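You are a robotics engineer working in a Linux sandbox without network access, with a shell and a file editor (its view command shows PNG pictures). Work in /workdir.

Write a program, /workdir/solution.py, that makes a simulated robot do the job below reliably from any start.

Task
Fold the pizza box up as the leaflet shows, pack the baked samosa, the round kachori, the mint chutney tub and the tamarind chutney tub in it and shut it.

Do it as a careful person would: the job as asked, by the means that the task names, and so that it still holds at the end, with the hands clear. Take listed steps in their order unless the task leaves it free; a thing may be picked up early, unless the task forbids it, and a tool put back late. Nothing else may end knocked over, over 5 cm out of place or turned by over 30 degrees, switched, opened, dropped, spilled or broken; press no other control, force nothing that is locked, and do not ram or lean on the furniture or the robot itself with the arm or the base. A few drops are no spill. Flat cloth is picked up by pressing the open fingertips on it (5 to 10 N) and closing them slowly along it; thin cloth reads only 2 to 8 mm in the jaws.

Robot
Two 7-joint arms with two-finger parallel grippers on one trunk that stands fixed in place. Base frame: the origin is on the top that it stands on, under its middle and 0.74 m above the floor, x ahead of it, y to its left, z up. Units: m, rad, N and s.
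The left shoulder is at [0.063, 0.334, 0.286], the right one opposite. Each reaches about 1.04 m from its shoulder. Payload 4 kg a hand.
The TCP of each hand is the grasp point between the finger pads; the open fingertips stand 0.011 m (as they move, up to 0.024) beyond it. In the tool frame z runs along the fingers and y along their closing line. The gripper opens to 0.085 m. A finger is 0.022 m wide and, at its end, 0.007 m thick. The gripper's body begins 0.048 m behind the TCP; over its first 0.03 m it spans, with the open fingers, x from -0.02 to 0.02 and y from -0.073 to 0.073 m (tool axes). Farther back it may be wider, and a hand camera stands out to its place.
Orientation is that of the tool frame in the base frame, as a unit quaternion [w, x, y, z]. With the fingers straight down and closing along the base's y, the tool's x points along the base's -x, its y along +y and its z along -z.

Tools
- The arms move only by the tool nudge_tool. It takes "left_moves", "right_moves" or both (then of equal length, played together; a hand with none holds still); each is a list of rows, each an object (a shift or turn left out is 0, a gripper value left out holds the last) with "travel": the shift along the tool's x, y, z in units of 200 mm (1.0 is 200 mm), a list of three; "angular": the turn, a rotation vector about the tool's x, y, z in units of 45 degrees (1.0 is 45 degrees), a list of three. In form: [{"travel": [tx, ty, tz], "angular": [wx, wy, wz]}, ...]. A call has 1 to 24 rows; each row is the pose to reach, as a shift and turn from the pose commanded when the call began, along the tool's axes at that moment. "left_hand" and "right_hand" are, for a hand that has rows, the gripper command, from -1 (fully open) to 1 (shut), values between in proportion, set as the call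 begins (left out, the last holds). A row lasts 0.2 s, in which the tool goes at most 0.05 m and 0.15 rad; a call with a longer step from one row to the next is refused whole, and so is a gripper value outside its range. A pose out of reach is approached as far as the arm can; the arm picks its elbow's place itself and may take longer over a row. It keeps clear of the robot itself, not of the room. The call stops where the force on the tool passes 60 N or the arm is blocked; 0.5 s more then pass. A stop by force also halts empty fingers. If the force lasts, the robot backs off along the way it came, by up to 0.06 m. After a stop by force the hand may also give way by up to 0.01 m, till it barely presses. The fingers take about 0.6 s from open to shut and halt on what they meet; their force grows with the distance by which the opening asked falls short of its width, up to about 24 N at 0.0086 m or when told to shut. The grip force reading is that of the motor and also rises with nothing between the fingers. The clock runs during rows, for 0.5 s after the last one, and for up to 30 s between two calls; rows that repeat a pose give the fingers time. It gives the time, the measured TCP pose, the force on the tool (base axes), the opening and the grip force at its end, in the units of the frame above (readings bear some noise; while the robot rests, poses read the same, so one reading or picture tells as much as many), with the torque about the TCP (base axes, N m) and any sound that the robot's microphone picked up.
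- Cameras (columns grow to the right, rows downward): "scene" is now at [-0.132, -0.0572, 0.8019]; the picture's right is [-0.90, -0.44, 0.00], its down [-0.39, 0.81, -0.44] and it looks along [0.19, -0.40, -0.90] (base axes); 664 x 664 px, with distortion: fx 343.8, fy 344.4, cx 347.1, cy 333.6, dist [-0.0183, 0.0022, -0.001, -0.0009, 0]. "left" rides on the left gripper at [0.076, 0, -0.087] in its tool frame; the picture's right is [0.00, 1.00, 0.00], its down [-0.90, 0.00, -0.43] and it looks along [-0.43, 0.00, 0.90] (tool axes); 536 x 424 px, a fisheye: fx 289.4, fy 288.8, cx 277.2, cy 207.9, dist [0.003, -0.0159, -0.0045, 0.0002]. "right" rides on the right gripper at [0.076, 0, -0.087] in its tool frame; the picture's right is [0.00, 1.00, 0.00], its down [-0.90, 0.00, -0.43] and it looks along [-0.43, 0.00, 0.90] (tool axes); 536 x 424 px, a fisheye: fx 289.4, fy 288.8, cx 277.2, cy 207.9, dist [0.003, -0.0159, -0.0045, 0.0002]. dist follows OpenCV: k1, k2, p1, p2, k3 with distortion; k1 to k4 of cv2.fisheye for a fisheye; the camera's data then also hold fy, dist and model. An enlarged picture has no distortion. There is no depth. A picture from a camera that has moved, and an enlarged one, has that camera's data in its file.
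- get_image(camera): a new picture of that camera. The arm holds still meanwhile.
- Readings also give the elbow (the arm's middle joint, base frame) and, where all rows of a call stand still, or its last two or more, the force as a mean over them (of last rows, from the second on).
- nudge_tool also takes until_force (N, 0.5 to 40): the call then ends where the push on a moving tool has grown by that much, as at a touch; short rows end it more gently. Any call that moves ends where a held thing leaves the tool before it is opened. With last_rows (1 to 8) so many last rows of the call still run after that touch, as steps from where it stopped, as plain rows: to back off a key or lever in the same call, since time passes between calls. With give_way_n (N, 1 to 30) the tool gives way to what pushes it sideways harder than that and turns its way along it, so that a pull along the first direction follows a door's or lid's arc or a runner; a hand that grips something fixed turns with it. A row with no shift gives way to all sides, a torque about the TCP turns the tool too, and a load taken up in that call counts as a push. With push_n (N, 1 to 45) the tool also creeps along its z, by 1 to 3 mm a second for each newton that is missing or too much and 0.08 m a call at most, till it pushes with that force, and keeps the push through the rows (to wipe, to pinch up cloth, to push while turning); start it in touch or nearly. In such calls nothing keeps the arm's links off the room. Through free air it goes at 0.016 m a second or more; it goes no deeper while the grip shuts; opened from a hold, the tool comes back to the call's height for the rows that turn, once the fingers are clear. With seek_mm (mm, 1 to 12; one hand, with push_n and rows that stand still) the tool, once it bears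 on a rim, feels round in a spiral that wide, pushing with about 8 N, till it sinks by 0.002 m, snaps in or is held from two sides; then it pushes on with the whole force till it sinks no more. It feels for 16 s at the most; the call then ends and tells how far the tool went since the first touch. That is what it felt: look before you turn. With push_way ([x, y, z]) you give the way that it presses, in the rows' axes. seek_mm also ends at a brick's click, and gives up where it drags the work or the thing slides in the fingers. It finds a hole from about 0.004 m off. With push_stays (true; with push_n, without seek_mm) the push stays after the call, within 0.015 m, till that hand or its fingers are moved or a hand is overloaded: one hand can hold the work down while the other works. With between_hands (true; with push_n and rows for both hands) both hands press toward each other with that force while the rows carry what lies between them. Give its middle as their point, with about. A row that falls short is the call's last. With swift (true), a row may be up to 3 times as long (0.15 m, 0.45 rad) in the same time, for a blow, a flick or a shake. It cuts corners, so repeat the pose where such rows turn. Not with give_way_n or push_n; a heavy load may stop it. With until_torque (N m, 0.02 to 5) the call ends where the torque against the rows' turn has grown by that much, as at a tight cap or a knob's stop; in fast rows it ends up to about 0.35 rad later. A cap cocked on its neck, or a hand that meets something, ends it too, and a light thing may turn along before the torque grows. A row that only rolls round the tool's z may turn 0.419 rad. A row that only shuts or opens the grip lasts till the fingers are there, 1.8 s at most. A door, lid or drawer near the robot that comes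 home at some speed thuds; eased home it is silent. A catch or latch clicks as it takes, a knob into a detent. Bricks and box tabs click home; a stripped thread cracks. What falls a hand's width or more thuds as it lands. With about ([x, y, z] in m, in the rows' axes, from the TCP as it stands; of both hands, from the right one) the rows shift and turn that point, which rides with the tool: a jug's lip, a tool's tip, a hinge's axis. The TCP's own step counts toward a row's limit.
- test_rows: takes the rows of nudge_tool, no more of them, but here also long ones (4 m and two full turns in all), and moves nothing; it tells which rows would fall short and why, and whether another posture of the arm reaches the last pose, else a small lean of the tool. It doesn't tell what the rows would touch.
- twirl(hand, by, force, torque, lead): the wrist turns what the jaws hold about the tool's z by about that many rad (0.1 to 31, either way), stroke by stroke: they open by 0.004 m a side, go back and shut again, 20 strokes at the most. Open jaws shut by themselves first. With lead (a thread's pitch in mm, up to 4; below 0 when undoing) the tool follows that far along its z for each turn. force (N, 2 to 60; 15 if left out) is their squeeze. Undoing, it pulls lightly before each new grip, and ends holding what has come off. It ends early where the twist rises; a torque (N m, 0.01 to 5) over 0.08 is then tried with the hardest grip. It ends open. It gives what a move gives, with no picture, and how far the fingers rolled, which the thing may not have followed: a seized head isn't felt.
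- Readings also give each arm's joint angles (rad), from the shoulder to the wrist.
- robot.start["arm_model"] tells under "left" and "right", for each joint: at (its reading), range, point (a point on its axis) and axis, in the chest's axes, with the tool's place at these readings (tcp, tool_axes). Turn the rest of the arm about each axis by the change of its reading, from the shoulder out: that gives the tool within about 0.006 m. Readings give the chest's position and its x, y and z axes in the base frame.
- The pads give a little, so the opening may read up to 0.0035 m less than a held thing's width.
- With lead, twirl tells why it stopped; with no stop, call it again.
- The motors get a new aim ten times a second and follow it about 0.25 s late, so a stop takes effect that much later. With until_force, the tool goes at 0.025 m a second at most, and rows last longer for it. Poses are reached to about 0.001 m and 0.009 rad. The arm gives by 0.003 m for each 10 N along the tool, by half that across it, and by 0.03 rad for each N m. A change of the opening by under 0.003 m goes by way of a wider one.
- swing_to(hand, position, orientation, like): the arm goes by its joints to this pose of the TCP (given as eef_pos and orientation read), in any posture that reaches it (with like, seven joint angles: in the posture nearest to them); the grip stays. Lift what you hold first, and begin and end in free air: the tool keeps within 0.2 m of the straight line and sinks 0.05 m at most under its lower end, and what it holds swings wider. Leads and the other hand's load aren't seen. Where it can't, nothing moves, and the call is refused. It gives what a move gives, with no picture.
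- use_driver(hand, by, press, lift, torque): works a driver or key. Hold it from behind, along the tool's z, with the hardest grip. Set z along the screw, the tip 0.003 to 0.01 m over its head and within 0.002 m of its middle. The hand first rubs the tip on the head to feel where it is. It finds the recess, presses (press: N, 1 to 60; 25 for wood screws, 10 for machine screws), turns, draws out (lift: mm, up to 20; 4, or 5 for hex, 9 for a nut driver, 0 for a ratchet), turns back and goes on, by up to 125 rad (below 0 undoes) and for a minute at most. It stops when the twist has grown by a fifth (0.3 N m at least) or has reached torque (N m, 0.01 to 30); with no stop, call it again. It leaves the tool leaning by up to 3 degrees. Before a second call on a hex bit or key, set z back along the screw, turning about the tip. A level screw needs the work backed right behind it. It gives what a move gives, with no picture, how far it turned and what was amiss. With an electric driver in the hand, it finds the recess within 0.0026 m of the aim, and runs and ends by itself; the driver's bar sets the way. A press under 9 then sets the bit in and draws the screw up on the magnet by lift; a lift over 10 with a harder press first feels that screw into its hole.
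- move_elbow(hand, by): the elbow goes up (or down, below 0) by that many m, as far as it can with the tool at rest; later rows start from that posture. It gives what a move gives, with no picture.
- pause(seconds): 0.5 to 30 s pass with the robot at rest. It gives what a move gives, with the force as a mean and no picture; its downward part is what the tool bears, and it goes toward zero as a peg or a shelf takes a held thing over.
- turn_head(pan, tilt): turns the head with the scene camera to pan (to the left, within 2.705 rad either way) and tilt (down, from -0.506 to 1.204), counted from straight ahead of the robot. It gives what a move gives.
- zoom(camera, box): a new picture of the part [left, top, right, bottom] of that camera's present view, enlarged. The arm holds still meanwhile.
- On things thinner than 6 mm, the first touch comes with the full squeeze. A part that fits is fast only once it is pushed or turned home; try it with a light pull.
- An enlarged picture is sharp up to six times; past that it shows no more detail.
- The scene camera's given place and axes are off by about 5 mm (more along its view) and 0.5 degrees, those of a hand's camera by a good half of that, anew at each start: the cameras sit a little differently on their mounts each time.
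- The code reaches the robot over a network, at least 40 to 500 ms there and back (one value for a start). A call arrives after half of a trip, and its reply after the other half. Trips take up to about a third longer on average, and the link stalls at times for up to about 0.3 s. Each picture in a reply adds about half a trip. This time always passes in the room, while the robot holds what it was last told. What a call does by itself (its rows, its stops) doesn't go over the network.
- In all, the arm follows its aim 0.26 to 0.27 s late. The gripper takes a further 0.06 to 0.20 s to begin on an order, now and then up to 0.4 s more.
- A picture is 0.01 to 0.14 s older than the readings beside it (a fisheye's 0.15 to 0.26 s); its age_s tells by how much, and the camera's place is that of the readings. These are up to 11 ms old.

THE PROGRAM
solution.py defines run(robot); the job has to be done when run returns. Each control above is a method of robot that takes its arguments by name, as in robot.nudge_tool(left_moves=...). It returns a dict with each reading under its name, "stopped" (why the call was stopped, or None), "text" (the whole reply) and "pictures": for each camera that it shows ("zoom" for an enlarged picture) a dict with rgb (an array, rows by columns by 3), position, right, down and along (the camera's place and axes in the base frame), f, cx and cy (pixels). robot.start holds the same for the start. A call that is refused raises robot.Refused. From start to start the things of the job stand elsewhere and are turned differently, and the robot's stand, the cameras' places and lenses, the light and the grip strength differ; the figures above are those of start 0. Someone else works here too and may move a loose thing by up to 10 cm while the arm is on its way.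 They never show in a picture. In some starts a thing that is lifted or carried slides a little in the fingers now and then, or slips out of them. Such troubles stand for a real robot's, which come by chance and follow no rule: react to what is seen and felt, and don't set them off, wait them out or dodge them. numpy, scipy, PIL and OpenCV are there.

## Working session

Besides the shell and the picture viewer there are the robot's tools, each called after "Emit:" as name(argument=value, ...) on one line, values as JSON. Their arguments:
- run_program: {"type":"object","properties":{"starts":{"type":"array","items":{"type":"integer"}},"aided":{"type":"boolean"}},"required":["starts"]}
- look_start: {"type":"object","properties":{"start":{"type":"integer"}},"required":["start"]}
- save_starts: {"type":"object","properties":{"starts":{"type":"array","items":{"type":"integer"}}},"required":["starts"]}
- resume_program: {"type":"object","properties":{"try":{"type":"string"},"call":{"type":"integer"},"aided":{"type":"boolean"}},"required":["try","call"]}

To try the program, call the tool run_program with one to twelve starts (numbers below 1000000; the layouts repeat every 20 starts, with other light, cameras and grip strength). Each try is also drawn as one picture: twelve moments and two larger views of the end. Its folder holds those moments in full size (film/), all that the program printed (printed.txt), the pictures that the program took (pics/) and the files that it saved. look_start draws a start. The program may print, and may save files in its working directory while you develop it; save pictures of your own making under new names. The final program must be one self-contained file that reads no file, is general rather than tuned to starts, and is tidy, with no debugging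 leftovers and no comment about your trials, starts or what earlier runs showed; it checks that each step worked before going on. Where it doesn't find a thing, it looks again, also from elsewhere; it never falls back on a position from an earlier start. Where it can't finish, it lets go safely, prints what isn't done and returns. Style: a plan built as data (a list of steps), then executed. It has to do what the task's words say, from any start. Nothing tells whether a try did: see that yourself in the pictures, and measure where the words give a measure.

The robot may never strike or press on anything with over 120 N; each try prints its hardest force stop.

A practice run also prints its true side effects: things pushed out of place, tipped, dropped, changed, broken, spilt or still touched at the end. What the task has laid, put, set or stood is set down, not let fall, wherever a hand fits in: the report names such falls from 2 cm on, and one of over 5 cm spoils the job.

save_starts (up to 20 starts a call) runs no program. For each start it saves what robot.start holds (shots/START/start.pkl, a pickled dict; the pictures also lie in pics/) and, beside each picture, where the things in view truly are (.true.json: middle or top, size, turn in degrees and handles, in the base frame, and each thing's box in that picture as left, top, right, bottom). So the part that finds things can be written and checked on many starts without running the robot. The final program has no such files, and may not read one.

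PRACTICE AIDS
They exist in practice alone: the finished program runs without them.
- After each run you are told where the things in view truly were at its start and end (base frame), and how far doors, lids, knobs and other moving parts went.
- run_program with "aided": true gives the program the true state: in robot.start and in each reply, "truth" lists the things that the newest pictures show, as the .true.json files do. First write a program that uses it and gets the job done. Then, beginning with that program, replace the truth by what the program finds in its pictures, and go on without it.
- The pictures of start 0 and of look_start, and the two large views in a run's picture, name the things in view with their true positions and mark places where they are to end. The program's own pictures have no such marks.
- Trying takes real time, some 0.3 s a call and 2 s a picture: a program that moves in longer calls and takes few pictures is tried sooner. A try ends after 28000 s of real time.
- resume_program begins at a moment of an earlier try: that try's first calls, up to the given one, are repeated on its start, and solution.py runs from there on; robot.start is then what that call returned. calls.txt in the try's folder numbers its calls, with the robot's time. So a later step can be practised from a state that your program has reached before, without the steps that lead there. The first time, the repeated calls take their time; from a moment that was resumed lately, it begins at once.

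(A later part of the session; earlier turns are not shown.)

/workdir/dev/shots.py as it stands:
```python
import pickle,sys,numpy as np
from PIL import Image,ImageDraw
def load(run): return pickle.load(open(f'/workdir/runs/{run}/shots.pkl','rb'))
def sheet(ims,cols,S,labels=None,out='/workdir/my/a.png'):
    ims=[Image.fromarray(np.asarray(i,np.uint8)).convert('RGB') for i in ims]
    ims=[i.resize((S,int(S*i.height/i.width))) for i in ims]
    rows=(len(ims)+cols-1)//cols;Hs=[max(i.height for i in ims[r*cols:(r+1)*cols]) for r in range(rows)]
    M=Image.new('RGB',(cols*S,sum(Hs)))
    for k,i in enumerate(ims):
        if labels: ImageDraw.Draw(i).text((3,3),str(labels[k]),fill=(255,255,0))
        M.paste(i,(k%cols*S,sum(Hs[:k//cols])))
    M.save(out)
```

```bash
cd /workdir && cat dev/old_job.py
```

```text
# ---------------------------------------------------------------- the hands at work

HOLD_FORCE = 40.0                # with which the holding hand presses the box on the counter
GENTLY = 0.004                   # length of a row that lands a finger on something hard


def back_face(crease, u, z, width, lean, stoop, flip):
    """The tool with the back of one finger facing a crease, its lowest corner u out and z up from it."""
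    return (crease @ shift(u, 0, z) @ rx(lean) @ ry(-stoop)
            @ shift(width / 2 + PAD_THICK, PAD_HALF * np.sign(lean), tip_length(width)) @ rz(90 * flip) @ DOWN)


def poker(spot, lean, stoop, flip):
    """The shut tool with its narrow side facing along -x of the spot and its lowest corner on the spot."""
    return (spot @ rx(lean) @ ry(-stoop) @ shift(PAD_HALF, PAD_THICK * np.sign(lean), tip_length(0))
            @ rz(90 + 90 * flip) @ DOWN)


def hold_ways(box, spots):
    """Ways to press shut fingers on these spots (x, y): cost of the box's floor."""
    def path(spot, azimuth, tilt):
        pose = (box.pose @ shift(*spot, CARD) @ rz(azimuth) @ ry(tilt) @ DOWN
                @ shift(PAD_HALF, 0, -tip_length(0)))
        return [raised(pose, 0.075), raised(pose, 0.012), pose]
    return ways(path, [spots, dict.fromkeys(range(0, 360, 30), 0), {15: 0, 27: 0.001, 37: 0.003, 46: 0.005, 55: 0.009}])


LEANS = {0: 0, 12: 0.004, -12: 0.004, 24: 0.012, -24: 0.012}
STOOPS = {0: 0, 9: 0.007, 18: 0.022}
FRONT_STRIP = ("front wall", "wall top", "inner wall")
BEHIND_FRONT = {(x, y): 0.04 * abs(x) for x in (-0.04, 0, 0.04) for y in (0, 0.025, 0.05)}
FLIPS = {1: 0, -1: 0}


class Job:
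    """The steps of the job. Each one checks its own result and raises Failed if it went wrong."""

    def __init__(self, robot):
        self.rig = Rig(robot)
        self.scene = Scene(self.rig)
        self.planner = Planner(self.rig, self.scene)
        self.holder, self.way_off = None, []

    @property
    def box(self):
        return self.scene.box

    def travel(self, moves, widths):
        for hand, rows in moves:
            self.rig.go(hand, rows, widths.get(hand), stride=0.05)
            if norm((self.rig.pose(hand) - rows[-1])[:3, 3]) > 0.005:
                print("resync", hand, (self.rig.pose(hand) - rows[-1])[:3, 3])
                self.rig.aim[hand] = self.rig.pose(hand)
                self.rig.go(hand, rows[-1:])

    def lift_elbow(self, hand):
        best = self.rig.arms[hand].elbow_up(self.rig.pose(hand)[None])[0][0]
        if best[2] - self.rig.reading[hand + "_elbow"][2] > 0.03:
            self.rig.call("move_elbow", hand=hand, by=float(best[2] - self.rig.reading[hand + "_elbow"][2]))

    def let_go(self):
        """Take the holding hand off the box, after the other hand if that is in its way."""
        if self.holder:
            hand, self.holder = self.holder, None
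            arm, other, poses = self.rig.arms[hand], OTHER[hand], np.array(self.way_off)
            body = arm.balls(poses, arm.elbow_up(poses)[0], 0.0).reshape(-1, 4)
            if gaps(self.rig.balls(other)[None], body[None]).min() < APART + 0.015:
                for rows, _ in itertools.islice(self.planner.parkings(other, self.planner.stance(other), self.rig.balls(hand)), 1):
                    self.travel([(other, rows)], {})
            self.rig.go(hand, self.way_off, stride=0.04)
            self.box.pose = self.resting

    def press(self, hand, poses):
        """Land the holding hand on the box by way of these poses, and press straight down."""
        rig = self.rig
        rig.go(hand, list(poses[1:-1]) + line(poses[-2], raised(poses[-1], -0.012), 1.5 * GENTLY), stride=0.025)
        self.holder, self.way_off = hand, list(poses[::-1])
        if rig.force(hand)[2] < 3:
            raise Failed("the box was not felt under the holding hand")
        for _ in range(4):
            force = rig.force(hand)
            if abs(force[2] / HOLD_FORCE - 1) < 0.09:
                break
            self.way_off.insert(0, rig.aim[hand])
            give = (rig.pose(hand)[2, 3] - rig.aim[hand][2, 3]) / force[2]
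            more = np.r_[force[:2] * HOLD_FORCE / max(force[2], 10) / STIFFNESS, (force[2] - HOLD_FORCE) * give]
            rig.go(hand, [shift(*np.clip(more, -0.015, 0.015)) @ rig.aim[hand]], stride=0.008)

    def team_up(self, path, styles, width, spots, skip=(), holds=None, box=None):
        """One hand holds the box down and the other goes to the start of a path. Returns it and its style."""
        planner, work = self.planner, ways(path, styles)
        for hand in HANDS:
            self.lift_elbow(hand)
        for _, worker, holder in planner.pairs(work, width, holds or hold_ways(self.box, spots), skip, box)[:16]:
            for moves, holding, aside in itertools.islice(planner.approach(holder.hand, holder.way.poses, 0.0), 2):
                found = planner.route(worker.hand, aside, worker.way.poses, width, holding.balls)
                if found:
                    self.travel(moves, {holder.hand: 0.0})
                    self.press(holder.hand, holder.way.poses)
                    self.resting, self.scene.box = self.box.pose, box or self.box
                    if not self.rig.can(worker.hand, found[0] + list(worker.way.poses[1:])):
                        print("  test_rows says no")
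                    self.travel([(worker.hand, found[0])], {worker.hand: width})
                    return worker.hand, worker.way.style
        raise Failed("the hands have no room for this")

    def catch_edge(self, hand, finger, reach, push):
        """Slide a fingertip along the counter till it pushes on a panel's edge with about this force.

        Returns the edge's place, how far the aim lies beyond it, and the counter's height.
        """
        rig, down, lean = self.rig, -0.003, (push - 3) / STIFFNESS + 0.003
        outward = unit(finger(1, 0)[:3, 3] - finger(0, 0)[:3, 3])
        rig.go(hand, [finger(reach + 0.009, z) for z in (0.012, 0.005, 0.002, 0, down)], stride=0.03)
        down += np.clip((rig.force(hand)[2] - 4) / STIFFNESS, -0.0015, 0.001)
        for _ in range(4):
            rig.go(hand, [finger(reach - lean, down)], stride=GENTLY)
            force = rig.force(hand) @ outward
            if force > 0.9 * push:
                break
            lean += min((1.1 * push - force) / STIFFNESS * 1.4, 0.006)
        else:
            raise Failed("the panel's edge was not felt")
        edge = reach + (rig.pose(hand) - finger(reach, 0))[:3, 3] @ outward
        self.note("caught", hand, edge, edge - reach + lean, down)
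        return edge, edge - reach + lean, down

    def lift_edge(self, hand, finger, reach, push, scrub):
        """Lift a panel that lies flat to 65 degrees. finger(u, z) is the tool u out and z up from its crease.

        Friction on the edge lifts it at first, by the angle scrub. The panel then springs back to a
        little above the counter, and the fingertip takes it again, now from below its edge.
        """
        rig = self.rig
        outward = unit(finger(1, 0)[:3, 3] - finger(0, 0)[:3, 3])
        edge, lean, down = self.catch_edge(hand, finger, reach, push)

        def arc(inward, sink, angles):
            return [finger((edge - inward) * cos(a), max((edge - inward) * sin(a) - sink, down)) for a in angles]

        clear = finger(edge + 0.005, 0.3 * reach * sin(scrub))
        rig.go(hand, arc(lean, 0.002, scrub * np.array([0, 0.2, 0.45, 0.7, 1, 1, 0.65]))
               + [clear] + line(clear, finger(edge + 0.005, down), 0.8 * GENTLY))
        self.note("scrubbed", hand)
        rig.go(hand, [finger(edge, down)] + arc(0.8 * lean, 0.0045, (0, 8, 14, 21)) + arc(0.5 * lean, 0.0045, (30, 41, 53, 65)))
        self.note("lifted", hand)
        if rig.force(hand) @ outward < 0.08 / reach:
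            rig.go(hand, [raised(rig.aim[hand], 0.05)])
            raise Failed("its edge slipped off the finger")

    def bear_down(self, hand, force, seconds):
        """Press straight down with about this force for a while: a crease sets the more, the longer it is held."""
        for _ in range(4):
            missing = force - self.rig.force(hand)[2]
            if missing < 0.15 * force:
                break
            self.rig.go(hand, [raised(self.rig.aim[hand], -missing / 2900)], stride=0.005)
        self.rig.call("pause", seconds=seconds)

    def fold_side(self, name):
        """Raise a side wall and press it right over, so that it springs back to about upright."""
        rig, reach = self.rig, length_of(name)

        def finger(style, u, z):
            return poker(self.box.crease(name) @ shift(u, style[0], z), *style[1:])

        def on_arc(style, angle, radius=0.041):
            return finger(style, radius * cos(angle) + 0.0015 * sin(angle), radius * sin(angle) - 0.0015 * cos(angle))

        def path(*style):
            return [finger(style, reach + 0.01, 0.08), finger(style, reach + 0.01, 0), on_arc(style, 90),
                    on_arc(style, 175), raised(on_arc(style, 90), 0.05)]

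        along = {0: 0, 0.03: 0.006, -0.03: 0.006, 0.06: 0.015, -0.06: 0.015}
        away = -np.sign(PANELS[name].crease[0, 3])
        spots = {(away * x, y): 0.3 * abs(y) for x in (0.01, 0.04) for y in (-0.06, -0.03, 0, 0.03, 0.06)}
        ears = [name.replace("side", end + " ear") for end in ("front", "back")]
        hand, style = self.team_up(path, [along, LEANS, STOOPS, FLIPS], 0.0, spots, [name] + ears)
        self.lift_edge(hand, lambda u, z: finger(style, u, z), reach, 15, 32)
        rig.go(hand, [on_arc(style, a) for a in (78, 92, 106, 120, 134)]
               + [finger(style, -0.042, 0.022), finger(style, -0.049, 0.010)])
        self.bear_down(hand, 28, 7.5)
        self.note("pressed", hand)
        rig.go(hand, [finger(style, -0.046, 0.006), finger(style, -0.044, 0.018)], stride=0.015)
        rig.go(hand, [on_arc(style, a) for a in range(145, 60, -13)] + [finger(style, 0.03, 0.1)])
        self.box.angles.update({name: 82.0, ears[0]: -35.0, ears[1]: -35.0})
        self.note("released", hand)

    def fold_ear(self, name):
        """Sweep an ear round almost to its side wall, so that it springs back to about square.

        The fingertip keeps low and turns with the ear: a higher push would tip the wall and jam the ear.
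        """
        side, end = (1 if "right" in name else -1), (-1 if "front" in name else 1)

        def finger(style, angle, radius=0.038, z=0.007):
            (lean, inward), flip = style
            along, normal = np.array([-side * sin(angle), end * cos(angle), 0]), np.array([side * cos(angle), end * sin(angle), 0])
            turn = rx(-end * lean) @ ry(-side * inward) @ rz(side * end * np.clip(angle, -25, 140) + 90 + 90 * flip) @ DOWN
            depth, low = np.abs(np.array([normal, (0, 0, 1)]) @ turn[:3, :2]) @ (PAD_HALF, PAD_THICK)
            tip = (side * 0.0915, end * 0.0935, z + low) + radius * along + (depth + CARD / 2) * normal
            return self.box.pose @ shift(*tip) @ turn @ shift(z=-tip_length(0))

        def path(*style):
            return ([finger(style, -68, 0.05, 0.08), finger(style, -68, 0.05)]
                    + [finger(style, a) for a in (0, 60, 120, 162)] + [finger(style, 60, z=0.08)])

        spots = {(x, -end * y): 0 for x in (-0.04, 0, 0.04) for y in (0, 0.03, 0.06)}
        leans = {(0, 0): 0.004, (10, 0): 0, (20, 0): 0, (30, 0): 0.004, (20, 10): 0.008, (30, 10): 0.008}
        hand, style = self.team_up(path, [leans, FLIPS], 0.0, spots, [name, PANELS[name].parent])
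        self.rig.go(hand, [finger(style, -68, 0.05), finger(style, -50, 0.044)] + [finger(style, a) for a in range(-34, 163, 14)], stride=0.03)
        if end > 0:
            self.rig.go(hand, [finger(style, 172)])
            self.rig.call("pause", seconds=6)
        self.note("swept", hand)
        self.rig.go(hand, [finger(style, a) for a in range(146, 60, -14)] + [finger(style, 60, z=0.08)], stride=0.03)
        self.box.angles[name] = 84.0
        self.note("released", hand)

    def drag(self, goal, spot=(0, 0)):
        """Slide the box to another place with shut fingers pressed on its floor."""
        rig, start = self.rig, self.box.pose

        def tips(pose, style, z):
            return (pose @ shift(*spot, CARD + z) @ rz(style[0]) @ ry(style[1]) @ DOWN
                    @ shift(PAD_HALF * np.sign(style[1]), 0, -tip_length(0)))

        def path(*style):
            return [tips(start, style, 0.08), tips(start, style, 0), tips(goal, style, 0), tips(goal, style, 0.08)]

        self.let_go()
        options = ways(path, [dict.fromkeys(range(0, 360, 30), 0), {0: 0, 15: 0.002, -15: 0.002, 30: 0.006, -30: 0.006}])
        hand, style = self.reach_for(options, 0.0, list(PANELS))
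        rig.go(hand, [tips(start, style, 0.01), tips(start, style, -0.005), tips(start, style, -0.005)], stride=0.025)
        self.note("pressed", hand)
        rig.go(hand, line(tips(start, style, -0.005), tips(goal, style, -0.005), 0.012), stride=0.02)
        self.note("dragged", hand)
        rig.go(hand, [tips(goal, style, 0.004), tips(goal, style, 0.08)])
        self.box.pose = goal
        self.note("off", hand)

    def reach_for(self, options, width, skip=(), load=0.0):
        """Bring the better hand to the start of one of these ways. Returns the hand and the way's style."""
        choices = [choice for hand in HANDS for choice in self.planner.rank(hand, options, width, skip, keep=8)]
        for choice in sorted(choices, key=lambda choice: -choice.score):
            for moves, _, _ in self.planner.approach(choice.hand, choice.way.poses, width, load):
                self.travel(moves, {choice.hand: width})
                return choice.hand, choice.way.style
        raise Failed("no hand can get there")

    def on_inner_wall(self, angles, along):
        """The point (out, up) from the front crease that lies so far along the inner wall's outer face."""
        box = self.box.folded(dict(zip(FRONT_STRIP, angles)))
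        return place(inv(box.crease("front wall")) @ box.panels()["inner wall"], (along, 0, -CARD / 2))[::2]

    def roll_front(self):
        """Stand the front wall up and roll the inner wall down over the ears."""
        rig, reach = self.rig, 0.1067

        def finger(style, u, z):
            return poker(self.box.crease("front wall") @ shift(u, style[0], z), *style[1:])

        def path(*style):
            return [finger(style, *p) for p in ((reach + 0.01, 0.08), (reach + 0.01, 0), (0.06, 0.07), (-0.021, 0.09), (-0.059, 0.032), (-0.028, 0.014), (-0.04, 0.1))]

        spots = {(x, y): 0.04 * abs(x) for x in (-0.04, 0, 0.04) for y in (0.025, 0.05)}
        hand, style = self.team_up(path, [{0: 0}, LEANS, {0: 0}, FLIPS], 0.0, spots, FRONT_STRIP)
        self.lift_edge(hand, lambda u, z: finger(style, u, z), reach, 12, 24)
        rig.go(hand, [finger(style, u / 1000, z / 1000) for u, z in ((12, 90), (-20, 92), (-38, 82), (-44, 64), (-50, 46), (-68, 36))], stride=0.012)
        self.roll_home(hand, lambda u, z: finger(style, u, z))

    def roll_home(self, hand, finger):
        rig = self.rig
        rig.go(hand, [finger(u / 1000, z / 1000) for u, z in ((-56, 18), (-47, 9), (-42, 5), (-35, 5))], stride=0.012)
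        self.note("floor", hand)
        rig.go(hand, [finger(u / 1000, z / 1000) for u, z in ((-26, 13), (-20, 17), (-14, 20), (-9, 22))], stride=0.005)
        self.note("in", hand)
        rig.go(hand, [finger(-0.025, 0.016), finger(-0.04, 0.03), finger(-0.04, 0.075)], stride=0.02)
        self.note("back", hand)
        rig.go(hand, [finger(-0.016, 0.075), finger(-0.016, 0.059)] + line(finger(-0.016, 0.059), finger(-0.016, 0.049), GENTLY), stride=0.02)
        self.note("on top", hand)
        self.bear_down(hand, 28, 1)
        self.note("pressed", hand, place(inv(self.box.pose) @ rig.pose(hand), (0, 0, tip_length(0))))
        rig.go(hand, [finger(-0.016, 0.06), finger(-0.016, 0.12)])
        self.box.angles.update(dict.fromkeys(FRONT_STRIP, 90.0))
        self.note("released", hand)

    def carry_box(self, goal):
        """Slide the box to another place by one of its side walls."""
        rig, start, width = self.rig, self.box.pose, 0.04

        def jaws(pose, style, z=0.022):
            return (pose @ shift(style[0] * 0.095, 0, z) @ rx(style[1]) @ shift(z=tip_length(0)) @ rz(90 * style[2]) @ DOWN)

        def path(*style):
            return [jaws(start, style, 0.08), jaws(start, style), jaws(goal, style), jaws(goal, style, 0.08)]

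        self.let_go()
        hand, style = self.reach_for(ways(path, [{s: 0 for s, n in ((1, 'right side'), (-1, 'left side')) if self.box.angles[n] > 60}, LEANS, FLIPS]), width, list(PANELS))
        rig.go(hand, [jaws(start, style)], stride=0.03)
        rig.go(hand, [jaws(start, style)], width=0.0)
        rig.go(hand, [jaws(goal, style)], stride=0.02)
        rig.go(hand, [jaws(goal, style)], width=width)
        rig.go(hand, [jaws(goal, style, 0.08)])
        self.box.pose = goal
        self.note("carried", hand)

    def raise_lid(self):
        """Stand the back wall and the lid up; they spring back more than half way.

        Friction on its edge lifts the lid off the counter, so that a slanting finger gets under it.
        """
        rig, hinge = self.rig, length_of("back wall")
        reach = length_of("lid") + length_of("flap")

        def finger(style, u, z):
            return poker(self.box.crease("back wall") @ shift(hinge + u, style[0], z), style[1], 0, style[2])

        def under(style, wall, lid=None, radius=0.208, below=0.015):
            lid = min(14 + wall, 24) if lid is None else lid
            u, z = hinge * cos(wall) + radius * cos(wall + lid), hinge * sin(wall) + radius * sin(wall + lid)
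            spot = self.box.crease("back wall") @ shift(u, style[0], z - below * cos(wall + lid))
            return poker(spot, style[1], -style[3], style[2])

        def path(*style):
            return [finger(style, reach + 0.01, 0.08), finger(style, reach + 0.01, 0), under(style, 0, 0, reach + 0.02, -0.03),
                    under(style, 30), under(style, 60), under(style, 92), under(style, 20, radius=reach + 0.03, below=-0.02)]

        spots = {(x, y): 0.04 * abs(x) for x in (-0.04, 0, 0.04) for y in (-0.04, -0.01)}
        styles = [{0: 0, 0.04: 0.004, -0.04: 0.004}, LEANS, FLIPS, {35: 0, 25: 0.008}]
        hand, style = self.team_up(path, styles, 0.0, spots, ["flap", "lid"])
        edge, lean, down = self.catch_edge(hand, lambda u, z: finger(style, u, z), reach, 9)

        def arc(inward, angles):
            return [finger(style, (edge - inward) * cos(a), max((edge - inward) * sin(a) - 0.003, down)) for a in angles]

        rig.go(hand, arc(lean, (1.5, 5, 10, 17, 25, 34)), stride=0.035)
        self.note("scrubbed", hand)
        rig.go(hand, arc(lean, [27]) + arc(0, [18]) + arc(-0.007, [11]) + [under(style, 0, 0, reach + 0.03, -0.028)], stride=0.035)
        self.note("off", hand)
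        slant = 2 * PAD_HALF * sin(style[3])
        rig.go(hand, [under(style, 0, 0, r, -slant - 0.004) for r in (reach + 0.02, 0.21)] + [under(style, a) for a in (0, 10, 20, 32, 44)], stride=0.035)
        self.note("lifting", hand)
        rig.go(hand, [under(style, a) for a in (56, 68, 80, 88, 92, 92, 92)], stride=0.035)
        self.note("up", hand)
        rig.go(hand, [under(style, a) for a in (80, 68, 56, 44, 32, 20)] + [under(style, 18, radius=reach + 0.03), under(style, 20, radius=reach + 0.03, below=-0.06)], stride=0.04)
        self.box.angles.update({"back wall": 36.0, "lid": 10.0})
        self.note("released", hand)

    def rocked(self):
        """The box as it stands when its lid is pressed flat on the counter."""
        flat = self.box.folded({"back wall": 0, "lid": 0}).panels()["lid"]
        box = self.box.folded({"lid": self.box.angles["lid"] / 2})
        return Box(flat @ inv(box.panels()["lid"]) @ box.pose, box.angles)

    def fold_on_lid(self, name, most):
        """Press the lid flat and fold a wing or the flap over to the angle most."""
        rig, reach = self.rig, length_of(name)
        flat = self.rocked()
        wall, lid = self.box.angles["back wall"], self.box.angles["lid"]
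        slopes = [(a, lid) for a in np.linspace(wall + 22, 0, 7)] + [(0, 4), (0, 0)]
        lids = [self.box.folded({"back wall": a, "lid": b}).panels()["lid"] for a, b in slopes]

        def finger(style, u, z):
            crease = flat.crease(name)
            return poker(shift(*crease[:2, 3], CARD / 2) @ rz(heading(crease)) @ shift(u, style[0], z), *style[1:])

        def on_arc(style, angle, radius=reach - 0.008):
            return finger(style, radius * cos(angle) + 0.0015 * sin(angle), radius * sin(angle) - 0.0015 * cos(angle))

        def path(*style):
            return [finger(style, reach + 0.01, 0.08), finger(style, reach + 0.01, 0), on_arc(style, 90),
                    on_arc(style, most), raised(on_arc(style, 90), 0.05)]

        def hold(spot, azimuth, tilt):
            turn = rz(azimuth) @ ry(tilt) @ DOWN @ shift(PAD_HALF, 0, -tip_length(0))
            return [shift(*place(pose, (*spot, CARD / 2))) @ turn for pose in lids]

        spots = {(0.085, 0): 0, (0.085, 0.015): 0.001, (0.085, -0.015): 0.001}
        holds = ways(hold, [spots, dict.fromkeys(range(0, 360, 30), 0), {15: 0, 27: 0.001, 37: 0.003, 46: 0.005}])
        side = {"left wing": -1, "right wing": 1, "flap": 0}[name]
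        along = {side * y: abs(y + 0.01) * 0.2 for y in (0.01, -0.01, -0.035)}
        hand, style = self.team_up(path, [along, LEANS, STOOPS, FLIPS], 0.0, spots, [name, "lid"], holds, flat)
        self.note("rocked", hand)
        self.lift_edge(hand, lambda u, z: finger(style, u, z), reach, 15, 32)
        rig.go(hand, [on_arc(style, a) for a in list(np.arange(78, most, 14)) + [most]])
        if most > 160:
            self.bear_down(hand, 14, 3)
        self.note("crushed", hand)
        rig.go(hand, [on_arc(style, a) for a in np.arange(most - 14, 0.36 * most, -13)] + [finger(style, 0.045, 0.05), finger(style, 0.045, 0.1)])
        self.box.angles[name] = 0.52 * min(most, 172)
        self.note("released", hand)

    def move_item(self, name, spot):
        """Experiment: pick a snack up and set it down on a spot (a pose)."""
        rig, item = self.rig, TRUTH[name]
        start = shift(*item["centre"][:2]) @ rz(item["yaw"])
        yaws = {90: 0, 270: 0} if "samosa" in name else dict.fromkeys(range(0, 360, 30), 0)

        def jaws(pose, yaw, tilt, z=0.0):
            return pose @ shift(z=0.027 + z) @ rz(yaw) @ ry(tilt) @ DOWN

        def path(yaw, tilt):
            return [jaws(start, yaw, tilt, 0.09), jaws(start, yaw, tilt), jaws(start, yaw, tilt, 0.12)]

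        self.let_go()
        self.scene.pts = np.array([p for p in self.scene.pts if norm(p - item["centre"]) > 0.01])
        hand, (yaw, tilt) = self.reach_for(ways(path, [yaws, {0: 0, 15: 0.01, -15: 0.01}]), OPEN)
        rig.go(hand, [jaws(start, yaw, tilt)], stride=0.03)
        rig.go(hand, [jaws(start, yaw, tilt)], width=0.0)
        held = rig.opening(hand)
        rig.go(hand, [jaws(start, yaw, tilt, 0.12)], stride=0.03)
        self.note("lifted", hand, held)
        options = ways(lambda flip: [jaws(spot, flip, tilt, 0.1), jaws(spot, flip, tilt), jaws(spot, flip, tilt, 0.09)], [{0: 0, 180: 0, 90: 0.01, 270: 0.01}])
        for choice in self.planner.rank(hand, options, held, list(PANELS)):
            for moves, _, _ in self.planner.approach(hand, choice.way.poses, held, 0.03):
                self.travel(moves, {})
                rig.go(hand, [choice.way.poses[1]], stride=0.025)
                self.note("down", hand)
                rig.go(hand, [choice.way.poses[1]], width=held + 0.014)
                rig.go(hand, [choice.way.poses[2]], stride=0.03)
                self.note("placed", hand, place(inv(self.box.pose), TRUTH[name]["centre"]))
                return
        rig.go(hand, [jaws(start, yaw, tilt)], stride=0.03)
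        rig.go(hand, [jaws(start, yaw, tilt)], width=OPEN)
        rig.go(hand, [jaws(start, yaw, tilt, 0.12)])
        print("no way to the box")

    def shut(self):
        """One hand swings the lid over and presses it down; the other tucks the flap in."""
        rig, planner, box = self.rig, self.planner, self.box

        def behind(style, angle, radius, below=0.0):
            """The pushing finger on the lid's back, this far from its hinge."""
            wall = min(90, angle, 50 + (angle - 50) * 0.68)
            lid = box.folded({"back wall": wall, "lid": angle - wall}).panels()["lid"]
            below -= 2 * PAD_HALF * max(0, sin(angle - 180 - style[1]))
            spot = shift(*place(lid, (radius, 0, -CARD / 2)) - (0, 0, below)) @ rz(heading(box.pose) + 90)
            return poker(spot, *style)

        def before(style, y, z):
            return poker(box.pose @ shift(0, y, z - 2 * PAD_HALF * sin(style[1])) @ rz(-90), *style)

        def hinge(angle):
            return 0.095 + length_of("lid") * cos(angle)

        def swing(*style):
            return [behind(style, first, 0.205, -0.07), behind(style, first, 0.205, 0.025)] + [behind(style, a, 0.1826, 0.018) for a in (60, 88)] + [behind(style, 130, 0.125), behind(style, 180, 0.1)]

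        def guide(*style):
            return [before(style, -0.125, 0.11), before(style, -0.1, 0.025), before(style, -0.14, 0.085), before(style, -0.068, 0.059)]

        self.let_go()
        first = box.angles["back wall"] + 0.8 * box.angles["lid"]
        skip = ["back wall", "lid", "flap", "left wing", "right wing"]
        backs, fronts = ways(swing, [LEANS, {0: 0, -10: 0.004}, FLIPS]), ways(guide, [LEANS, {-10: 0, -20: 0.004}, FLIPS])
        pairs = [(b.score + f.score + min(gaps(b.balls[-2:], f.balls).min(), ROOMY), b, f) for hand in HANDS
                 for b in planner.rank(hand, backs, 0.0, skip) for f in planner.rank(OTHER[hand], fronts, 0.0, skip)
                 if gaps(b.balls[-2:], f.balls).min() > APART]
        for _, back, front in sorted(pairs, key=lambda pair: -pair[0]):
            for moves, there, aside in itertools.islice(planner.approach(front.hand, front.way.poses[:2], 0.0), 2):
                found = planner.route(back.hand, aside, back.way.poses, 0.0, there.balls)
                if found:
                    break
            else:
                continue
            break
        else:
            raise Failed("the hands have no room for this")
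        b, f = back.way.style, front.way.style
        print("  shut", back.hand, b, f)
        self.travel(moves, {front.hand: 0.0})
        rig.go(front.hand, [before(f, -0.125, 0.025), before(f, -0.1, 0.025)], stride=0.025)
        self.travel([(back.hand, found[0])], {back.hand: 0.0})
        rig.go(back.hand, [back.way.poses[1]] + [behind(b, a, 0.1826, 0.018) for a in np.linspace(first, 58, 4)], stride=0.025)
        self.note("58", front.hand); self.note("58", back.hand)
        rig.go(back.hand, [behind(b, a, 0.1826, 0.018) for a in (68, 78, 88)]
               + [behind(b, a, r) for a, r in ((98, 0.16), (108, 0.148), (118, 0.135))], stride=0.025)
        self.note("upright", back.hand)
        self.note("upright", front.hand)
        rig.go(front.hand, [before(f, -0.125, 0.03), before(f, -0.14, 0.085)], stride=0.025)
        rig.go(back.hand, [behind(b, a, r) for a, r in ((128, 0.125), (138, 0.116), (148, 0.108), (160, 0.1))], stride=0.02)
        self.note("down", back.hand)
        rig.go(front.hand, [before(f, -0.112, 0.077), before(f, -0.098, 0.065), before(f, hinge(160) + 0.008, 0.059)], stride=0.012)
        self.note("tucked", front.hand)
        for angle, over in ((166, 0.008), (171, 0.007), (176, 0.003)):
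            rig.go(front.hand, [before(f, hinge(angle) + over, 0.059)], stride=0.006)
            rig.go(back.hand, [behind(b, angle, 0.1)], stride=0.006)
            self.note(str(angle), back.hand)
        rig.go(front.hand, [before(f, -0.115, 0.062), before(f, -0.125, 0.12)], stride=0.02)
        rig.go(back.hand, [behind(b, 180, 0.1)], stride=0.006)
        self.bear_down(back.hand, 14, 3)
        self.note("pressed", back.hand)
        rig.go(back.hand, [behind(b, 180, 0.1, -0.01), behind(b, 180, 0.1, -0.1)], stride=0.02)
        self.note("shut", back.hand)

    def look_down(self, point, yaw, height=0.27):
        """Bring a free hand's camera over a point, with the picture's long side across this heading."""
        def path(turn, out, lift):
            return [shift(point[0] + out, point[1], height + lift) @ rz(yaw + turn) @ DOWN]

        turns = {0: 0, 180: 0, 30: 0.004, -30: 0.004, 150: 0.004, 210: 0.004, 90: 0.01, 270: 0.01}
        options = ways(path, [turns, {0: 0, 0.06: 0.004, 0.12: 0.01}, {0: 0, 0.06: 0.004}])
        self.let_go()
        return self.reach_for(options, 0.0)[0]
```

```bash
cd /workdir && cat dev/aid.py dev/fake.py dev/lay.py dev/per.py
```

```text
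# ---------------------------------------------------------------- development only
import time
np.set_printoptions(precision=4, suppress=True, linewidth=220)
SHORT = {"left lid wing": "left wing", "right lid wing": "right wing", "lid flap": "flap"}
TRUTH = {}


def absorb(reply):
    for thing in reply.get("truth") or []:
        TRUTH[thing["name"]] = thing


def true_box():
    b = TRUTH["pizza box"]
    return Box(shift(*b["centre"][:2]) @ rz(b["yaw"]),
               {SHORT.get(n[10:], n[10:]): t["now"] for n, t in TRUTH.items() if n.startswith("pizza box ") and "now" in t})


def brief(name):
    return "".join(word[0] for word in name.split())


def note(self, tag, hand=None, *extra):
    if hand:
        absorb(self.rig.robot.get_image(camera=hand))
    b, t = true_box(), TRUTH["pizza box"]
    text = " ".join(f"{brief(n)}={a:.0f}" for n, a in b.angles.items() if abs(a) > 1.5)
    off = inv(shift(*self.box.pose[:2, 3]) @ rz(heading(self.box.pose))) @ b.pose
    line_ = f"{self.rig.reading['time_s']:.0f}s {tag}: {text} | off {off[:2,3]*1000} {heading(off):.1f} tilt {t['tilt']}"
    if hand:
        line_ += f" F {(b.pose[:3,:3].T @ self.rig.force(hand)).round(1)} H {self.rig.force(OTHER[hand])[2]} w {self.rig.opening(hand)}"
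    print(line_, *[np.round(e, 4) for e in extra], self.rig.heard)
    self.rig.heard = ""


Job.note = note
_team = Job.team_up


def team(self, *a, **k):
    t0 = time.process_time()
    r = _team(self, *a, **k)
    p = inv(self.box.pose) @ self.rig.pose(self.holder)
    print("  team", r, "holder", place(p, (0, 0, 0.024)).round(3), (-p[:3, 2]).round(2), "cpu %.1f" % (time.process_time() - t0))
    return r


Job.team_up = team
_call = Rig.call
COUNT = [0]


def call(self, tool, **k):
    t0 = time.time()
    r = _call(self, tool, **k)
    hand = k.get("hand") or ("left" if "left_moves" in k else "right")
    B = true_box().pose if "pizza box" in TRUTH else np.eye(4)
    p = inv(B) @ self.pose(hand)
    with open("log.txt", "a") as f:
        print(f"{self.reading['time_s']:.1f} rt{time.time()-t0:.1f} {tool[:5]} {hand[0]} n{len(k.get(hand+'_moves',[]))} {k.get('until_force','')}",
              "tip", (1000 * place(p, (0, 0, tip_length(self.opening(hand))))).round(1), "F", (B[:3, :3].T @ self.force(hand)).round(1),
              "O", (B[:3, :3].T @ self.force(OTHER[hand])).round(1), "w", self.opening(hand), "q", self.joints(hand).round(2), (r or "")[:70], file=f)
        extra = [l for l in self.reading["text"].splitlines() if not l.startswith(("left_", "right_", "time_s", "chest", "head"))]
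        extra = [l for l in extra if "joints allow" not in l]
        if extra: print("      ", " / ".join(extra)[:400], file=f)
    return r


Rig.call = call

ARM_MODEL = {'left': {'at': [0.47909, 0.54873, 1.05086, 1.37811, -0.47194, 1.47952, -2.59391], 'range': [[-3.05433, 3.05433], [-2.19911, 2.19911], [-3.05433, 3.05433], [0.03491, 2.53073], [-3.05433, 3.05433], [-2.04204, 2.04204], [-3.05433, 3.05433]], 'point': [[0.06, 0.33, -0.1283], [0.0625, 0.3348, 0.0], [0.1628, 0.2899, 0.1795], [0.2629, 0.2343, 0.3562], [0.4429, 0.3373, 0.3343], [0.5331, 0.3921, 0.3247], [0.5332, 0.3919, 0.1572]], 'axis': [[0.0, 0.0, -1.0], [0.4609, 0.8875, 0.0], [0.4628, -0.2404, 0.8532], [-0.4282, 0.7822, 0.4526], [0.8504, 0.5182, -0.0909], [-0.5203, 0.854, -0.0002], [0.0004, 0.0, -1.0]], 'slides': [False, False, False, False, False, False, False], 'tcp': [0.5333, 0.3919, 0.0152], 'tool_axes': [[-1.0, 0.0004, -0.0004], [0.0004, 1.0, 0.0], [0.0004, 0.0, -1.0]]}, 'right': {'at': [0.74613, 0.37001, -0.05742, 1.53135, 0.02147, 1.24058, 2.3349], 'range': [[-3.05433, 3.05433], [-2.19911, 2.19911], [-3.05433, 3.05433], [0.03491, 2.53073], [-3.05433, 3.05433], [-2.04204, 2.04204], [-3.05433, 3.05433]], 'point': [[0.06, -0.33, -0.1283], [0.0636, -0.3339, 0.0], [0.1238, -0.287, 0.1962], [0.1751, -0.2309, 0.3925], [0.307, -0.0841, 0.3251], [0.3762, -0.0116, 0.2908], [0.3761, -0.0114, 0.1233]], 'axis': [[0.0, 0.0, 1.0], [-0.6788, 0.7343, 0.0], [-0.2655, -0.2454, -0.9323], [-0.7169, 0.6969, 0.0207], [-0.6546, -0.6831, 0.324], [-0.7219, 0.692, 0.0003], [0.0001, -0.0004, 1.0]], 'slides': [False, False, False, False, False, False, False], 'tcp': [0.3761, -0.0114, -0.0188], 'tool_axes': [[-1.0, 0.0002, 0.0001], [0.0002, 1.0, 0.0004], [-0.0001, 0.0004, -1.0]]}}
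_init = Rig.__init__


def init(self, robot):
    if "arm_model" not in robot.start:
        robot.start["arm_model"] = ARM_MODEL
        print("resumed")
    _init(self, robot)
    self.width = {hand: min(OPEN, self.opening(hand)) for hand in HANDS}


Rig.__init__ = init
# kinematic stand-in for the robot: checks code paths and planning without the simulator
import pickle, json, glob, sys, re
import numpy as np
class Fake:
    class Refused(Exception): pass
    def __init__(s, S, start):
        s.S=S; s.start=pickle.load(open(f'/workdir/shots/{start}/start.pkl','rb')); s.r=dict(s.start); s.rows=0
        s.truth=[t for f in glob.glob(f'/workdir/shots/{start}/pics/*.true.json') for t in json.load(open(f))['things']]
        s.start['truth']=s.truth; s.rig=S['Rig'](s); s.aim=dict(s.rig.aim); s.q={h:s.rig.joints(h) for h in S['HANDS']}
        for h in s.q: s.set(h,s.aim[h])
        s.start=dict(s.r,truth=s.truth)
    def set(s,h,P):
        S=s.S;arm=s.rig.arms[h]
        q,e,m=arm.follow(s.q[h],np.array([[P,P]]));s.q[h]=q[0,-1];s.aim[h]=P
        if m[0,-1]>0.006: print('   fake: miss',h,m[0,-1].round(3),s.q[h].round(2))
        x,y,z,w=S['Rotation'].from_matrix(P[:3,:3]).as_quat()
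        s.r.update({h+'_eef_pos':list(P[:3,3]),h+'_orientation':[w,x,y,z],h+'_joint angles':list(s.q[h]),h+'_elbow':list(e[0,-1])})
    def nudge_tool(s,**k):
        S=s.S;stopped=None
        for h in S['HANDS']:
            rows=k.get(h+'_moves')
            if not rows: continue
            assert len(rows)<=24
            A=s.aim[h];last=A
            if 'until_force' in k: rows=rows[:max(1,int(len(rows)*0.55))];stopped="changed by as much as was asked; row's line"
            for r in rows:
                P=A@S['frame'](S['turn_of'](np.array(r['angular'])*np.pi/4),np.array(r['travel'])*0.2)
                D=np.linalg.inv(last)@P
                assert np.linalg.norm(D[:3,3])<=0.0501 and np.linalg.norm(S['vector_of'](D[:3,:3]))<=0.1501,(D,)
                s.set(h,P);last=P;s.r['time_s']+=0.2
            s.r[h+'_ft_force']=[0,0,30.]
        s.r['time_s']+=0.8
        return dict(s.r,stopped=stopped,text='')
    def move_elbow(s,hand,by):
        arm=s.rig.arms[hand];P=s.aim[hand];q=s.q[hand]
        for i in range(60):
            pose,pts,ax=arm.forward(q[None]);J=np.concatenate([np.cross(ax[0],pose[0,:3,3]-pts[0]),ax[0]],1).T
            n=np.linalg.svd(J)[2][-1];dz=np.cross(ax[0,:3],pts[0,3]-pts[0,:3])[:,2]@n[:3]
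            q=arm.follow(q+np.clip(dz*3,-0.05,0.05)*n,np.array([[P]]))[0][0,0]
        s.q[hand]=q;s.set(hand,P);s.r['time_s']+=2
        return dict(s.r,stopped=None,text='')
    def turn_head(s,**k): return dict(s.r,stopped=None,text='')
    def test_rows(s,**k): return dict(text='')
    def pause(s,seconds): return dict(s.r,stopped=None,text='')
    def get_image(s,camera): return dict(truth=s.truth,pictures={camera:s.start['pictures'][camera]})
if __name__=='__main__':
    src=open('/workdir/solution.py').read().replace('job.scene.box = true_box()','0').replace('force > 0.9 * push','True').replace('< 0.08 / reach','< -99')
    S={};exec(src,S)
    S['Job'].note=lambda *a:None
    for st in sys.argv[1:]:
        S['TRUTH'].clear();f=Fake(S,st);print('start',st)
        try: S['run'](f)
        except S['Failed'] as e: print('FAILED',e)
        print('time',f.r['time_s'])
# offline layouts: carved maps + true start poses
import sys,glob,pickle,time,json;sys.path.insert(0,'/workdir/dev')
import numpy as np
np.set_printoptions(precision=3,suppress=True,linewidth=220)
from shots import sheet
exec("".join(open(f).read() for f in sorted(glob.glob('/workdir/dev/src/[0-9]*.py'))))
SC=pickle.load(open('/workdir/my/scenes.pkl','rb'))
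LIKE={4:2,7:2,13:2,8:1,10:1,12:17,15:1,9:0,16:14,19:6}
class R: pass
def truth_of(st):
    return {t['name']:t for f in glob.glob(f'/workdir/shots/{st}/pics/*.true.json') for t in json.load(open(f))['things']}
def layout(st):
    d=dict(SC[LIKE.get(st,st)]);sc=Scene();sc.__dict__.update(d);sc.box=Box(d['box']);sc.snacks=dict(d['snacks'])
    H=sc.heights.copy()
    if st in LIKE:
        T=truth_of(st);b=T['pizza box'];sc.box=Box(shift(*b['centre'][:2])@rz(b['yaw']))
        for n in SNACKS:
            if n in T: sc.snacks[n]=shift(*T[n]['centre'][:2])@rz(T[n].get('yaw',0))
            else: print('no truth for',n,st)
        H[sc.box.distance(GROUND)<0.02]=0
    sc.fill(H)
    r=R();r.start=pickle.load(open(f'/workdir/shots/{st%20}/start.pkl','rb'))
    return sc,Rig(r)
def px(p,k=3): return np.round(((np.asarray(p)[...,:2]-GROUND[0,0,:2])/CELL*k+1))[...,::-1].astype(np.int32)
def base_im(sc,k=3):
    im=cv2.applyColorMap(np.uint8(sc.heights/0.3*255),cv2.COLORMAP_JET)[...,::-1].copy();im[sc.heights==0]=(90,90,90)
    w=GROUND@sc.to_wall;im[w<sc.edge]=(20,20,20);im[w>sc.wall]=(230,230,230);im=cv2.resize(im,None,fx=k,fy=k,interpolation=cv2.INTER_NEAREST)
    for c in((0.06,0.33),(0.06,-0.33),(-0.03,0)): cv2.circle(im,tuple(px(c,k)),int(4.7*k),(255,255,255),1)
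    return im
def draw_box(im,b,col,k=3):
    for pose,bd in zip(b.panels().values(),BORDERS): cv2.polylines(im,[px(place(pose,bd),k)],True,col,1)
def draw_snacks(im,sn,k=3,fill=-1):
    for n,p in sn.items(): cv2.circle(im,tuple(px(p[:3,3],k)),int(2.7*k),{'b':(255,120,0),'r':(255,220,0),'m':(0,255,0),'t':(255,0,0)}[n[0]],fill)
SEQ=[(Side,'left side'),(Side,'right side')]+[(Ear,f'{s} {e} ear') for e in('front','back') for s in('left','right')]+[(Front,'front wall'),(FirmEar,'left back ear'),(FirmEar,'right back ear'),(Lid,'back wall'),(Wing,'left wing'),(Wing,'right wing'),(LidFlap,'flap'),(Shut,'lid')]
def folds():
    a={};out=[]
    for K,n in SEQ:
        f=K(n,a);out.append(f);a={**a,**f.outcomes[0]}
    return out
# offline perception helpers
import sys,glob,pickle,time;sys.path.insert(0,'/workdir/dev')
import numpy as np
np.set_printoptions(precision=4,suppress=True,linewidth=220)
from shots import load,sheet
import os
src="".join(open(f).read() for f in sorted(glob.glob('/workdir/dev/src/[0-4]*.py')))
exec(src)
SHORT = {"left lid wing": "left wing", "right lid wing": "right wing", "lid flap": "flap"}
def tbox(T):
    b=T["pizza box"]
    return Box(shift(*b["centre"][:2])@rz(b["yaw"]),{SHORT.get(n[10:],n[10:]):t["now"] for n,t in T.items() if n.startswith("pizza box ") and "now" in t})
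class R: pass
def rig_for(st):
    r=R();r.start=pickle.load(open(f'/workdir/shots/{st%20}/start.pkl','rb'));return Rig(r)
def photo_of(rig,x,fixes):
    rig.reading=x['reading'];rig.width=x['width']
    return Photo(x['pic'],x['cam'],np.r_[rig.balls('left'),rig.balls('right'),rig.arms['left'].stub,rig.arms['right'].stub],fixes[x['cam']])
def draw(p,box,reach=3):
    o=np.clip(p.rgb-4,0,255).astype(np.uint8);o[~p.open]=o[~p.open]//2+np.uint8([60,0,0])
    o=cv2.resize(o,None,fx=2,fy=2,interpolation=cv2.INTER_LINEAR)
    for pose,b in zip(box.panels().values(),BORDERS):
        cv2.polylines(o,[np.round((p.project(place(pose,b))*2+.5)*8).clip(-3e4,3e4).astype(np.int32)],True,(0,255,255),1,cv2.LINE_AA,shift=3)
    for u in find_edges(p,box,reach)[2]: cv2.circle(o,tuple(np.round(u*2+.5).astype(int)),1,(255,0,0),-1)
    return o
def err(b,t):
    d=inv(t.pose)@b.pose;return np.r_[d[:2,3]*1000,heading(d)].round(1)

def survey(run,st):
    S=[x for x in load(run) if x['tag'] in('head','survey')];rig=rig_for(st);fixes={c:np.zeros(6) for c in('scene','left','right')}
    P=[photo_of(rig,x,fixes) for x in S];sc=Scene();by={c:[p for p in P if p.camera==c] for c in fixes}
    G={'scene':grey_of(by['scene'],level_grid((0.15,0),0.25,CELL,0))};[p.develop(G['scene']) for p in by['scene']]
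    sc.find_counter(by['scene'])
    for c in HANDS:
        G[c]=grey_of(by[c],GROUND[sc.bare]);[p.develop(G[c]) for p in by[c]]
    H=by['left']+by['right']
    sc.find_blank(H);sc.snacks=spot_snacks(H);sc.carve(P)
    return sc,P,S,G,fixes,rig
def mapim(sc,extra=()):
    im=cv2.applyColorMap(np.uint8(sc.heights/0.3*255),cv2.COLORMAP_JET)[...,::-1].copy();im[sc.heights==0]=(90,90,90)
    w=GROUND@sc.to_wall;im[w<sc.edge]=(20,20,20);im[w>sc.wall]=(230,230,230);im=cv2.resize(im,None,fx=3,fy=3,interpolation=cv2.INTER_NEAREST)
    px=lambda p:np.round(((np.asarray(p)[...,:2]-GROUND[0,0,:2])/CELL*3+1))[...,::-1].astype(np.int32)
    for k,b in enumerate([sc.box]+list(extra)):
        for pose,bd in zip(b.panels().values(),BORDERS): cv2.polylines(im,[px(place(pose,bd))],True,(230,190,120) if k==0 else (255,255,255),1)
    for n,p in sc.snacks.items(): cv2.circle(im,tuple(px(p[:3,3])),8,{'b':(255,120,0),'r':(255,220,0),'m':(0,255,0),'t':(255,0,0)}[n[0]],-1)
    for c in((0.06,0.33),(0.06,-0.33),(-0.03,0)): cv2.circle(im,tuple(px(c)),14,(255,255,255),2)
    return im[::-1,::-1].copy()
```

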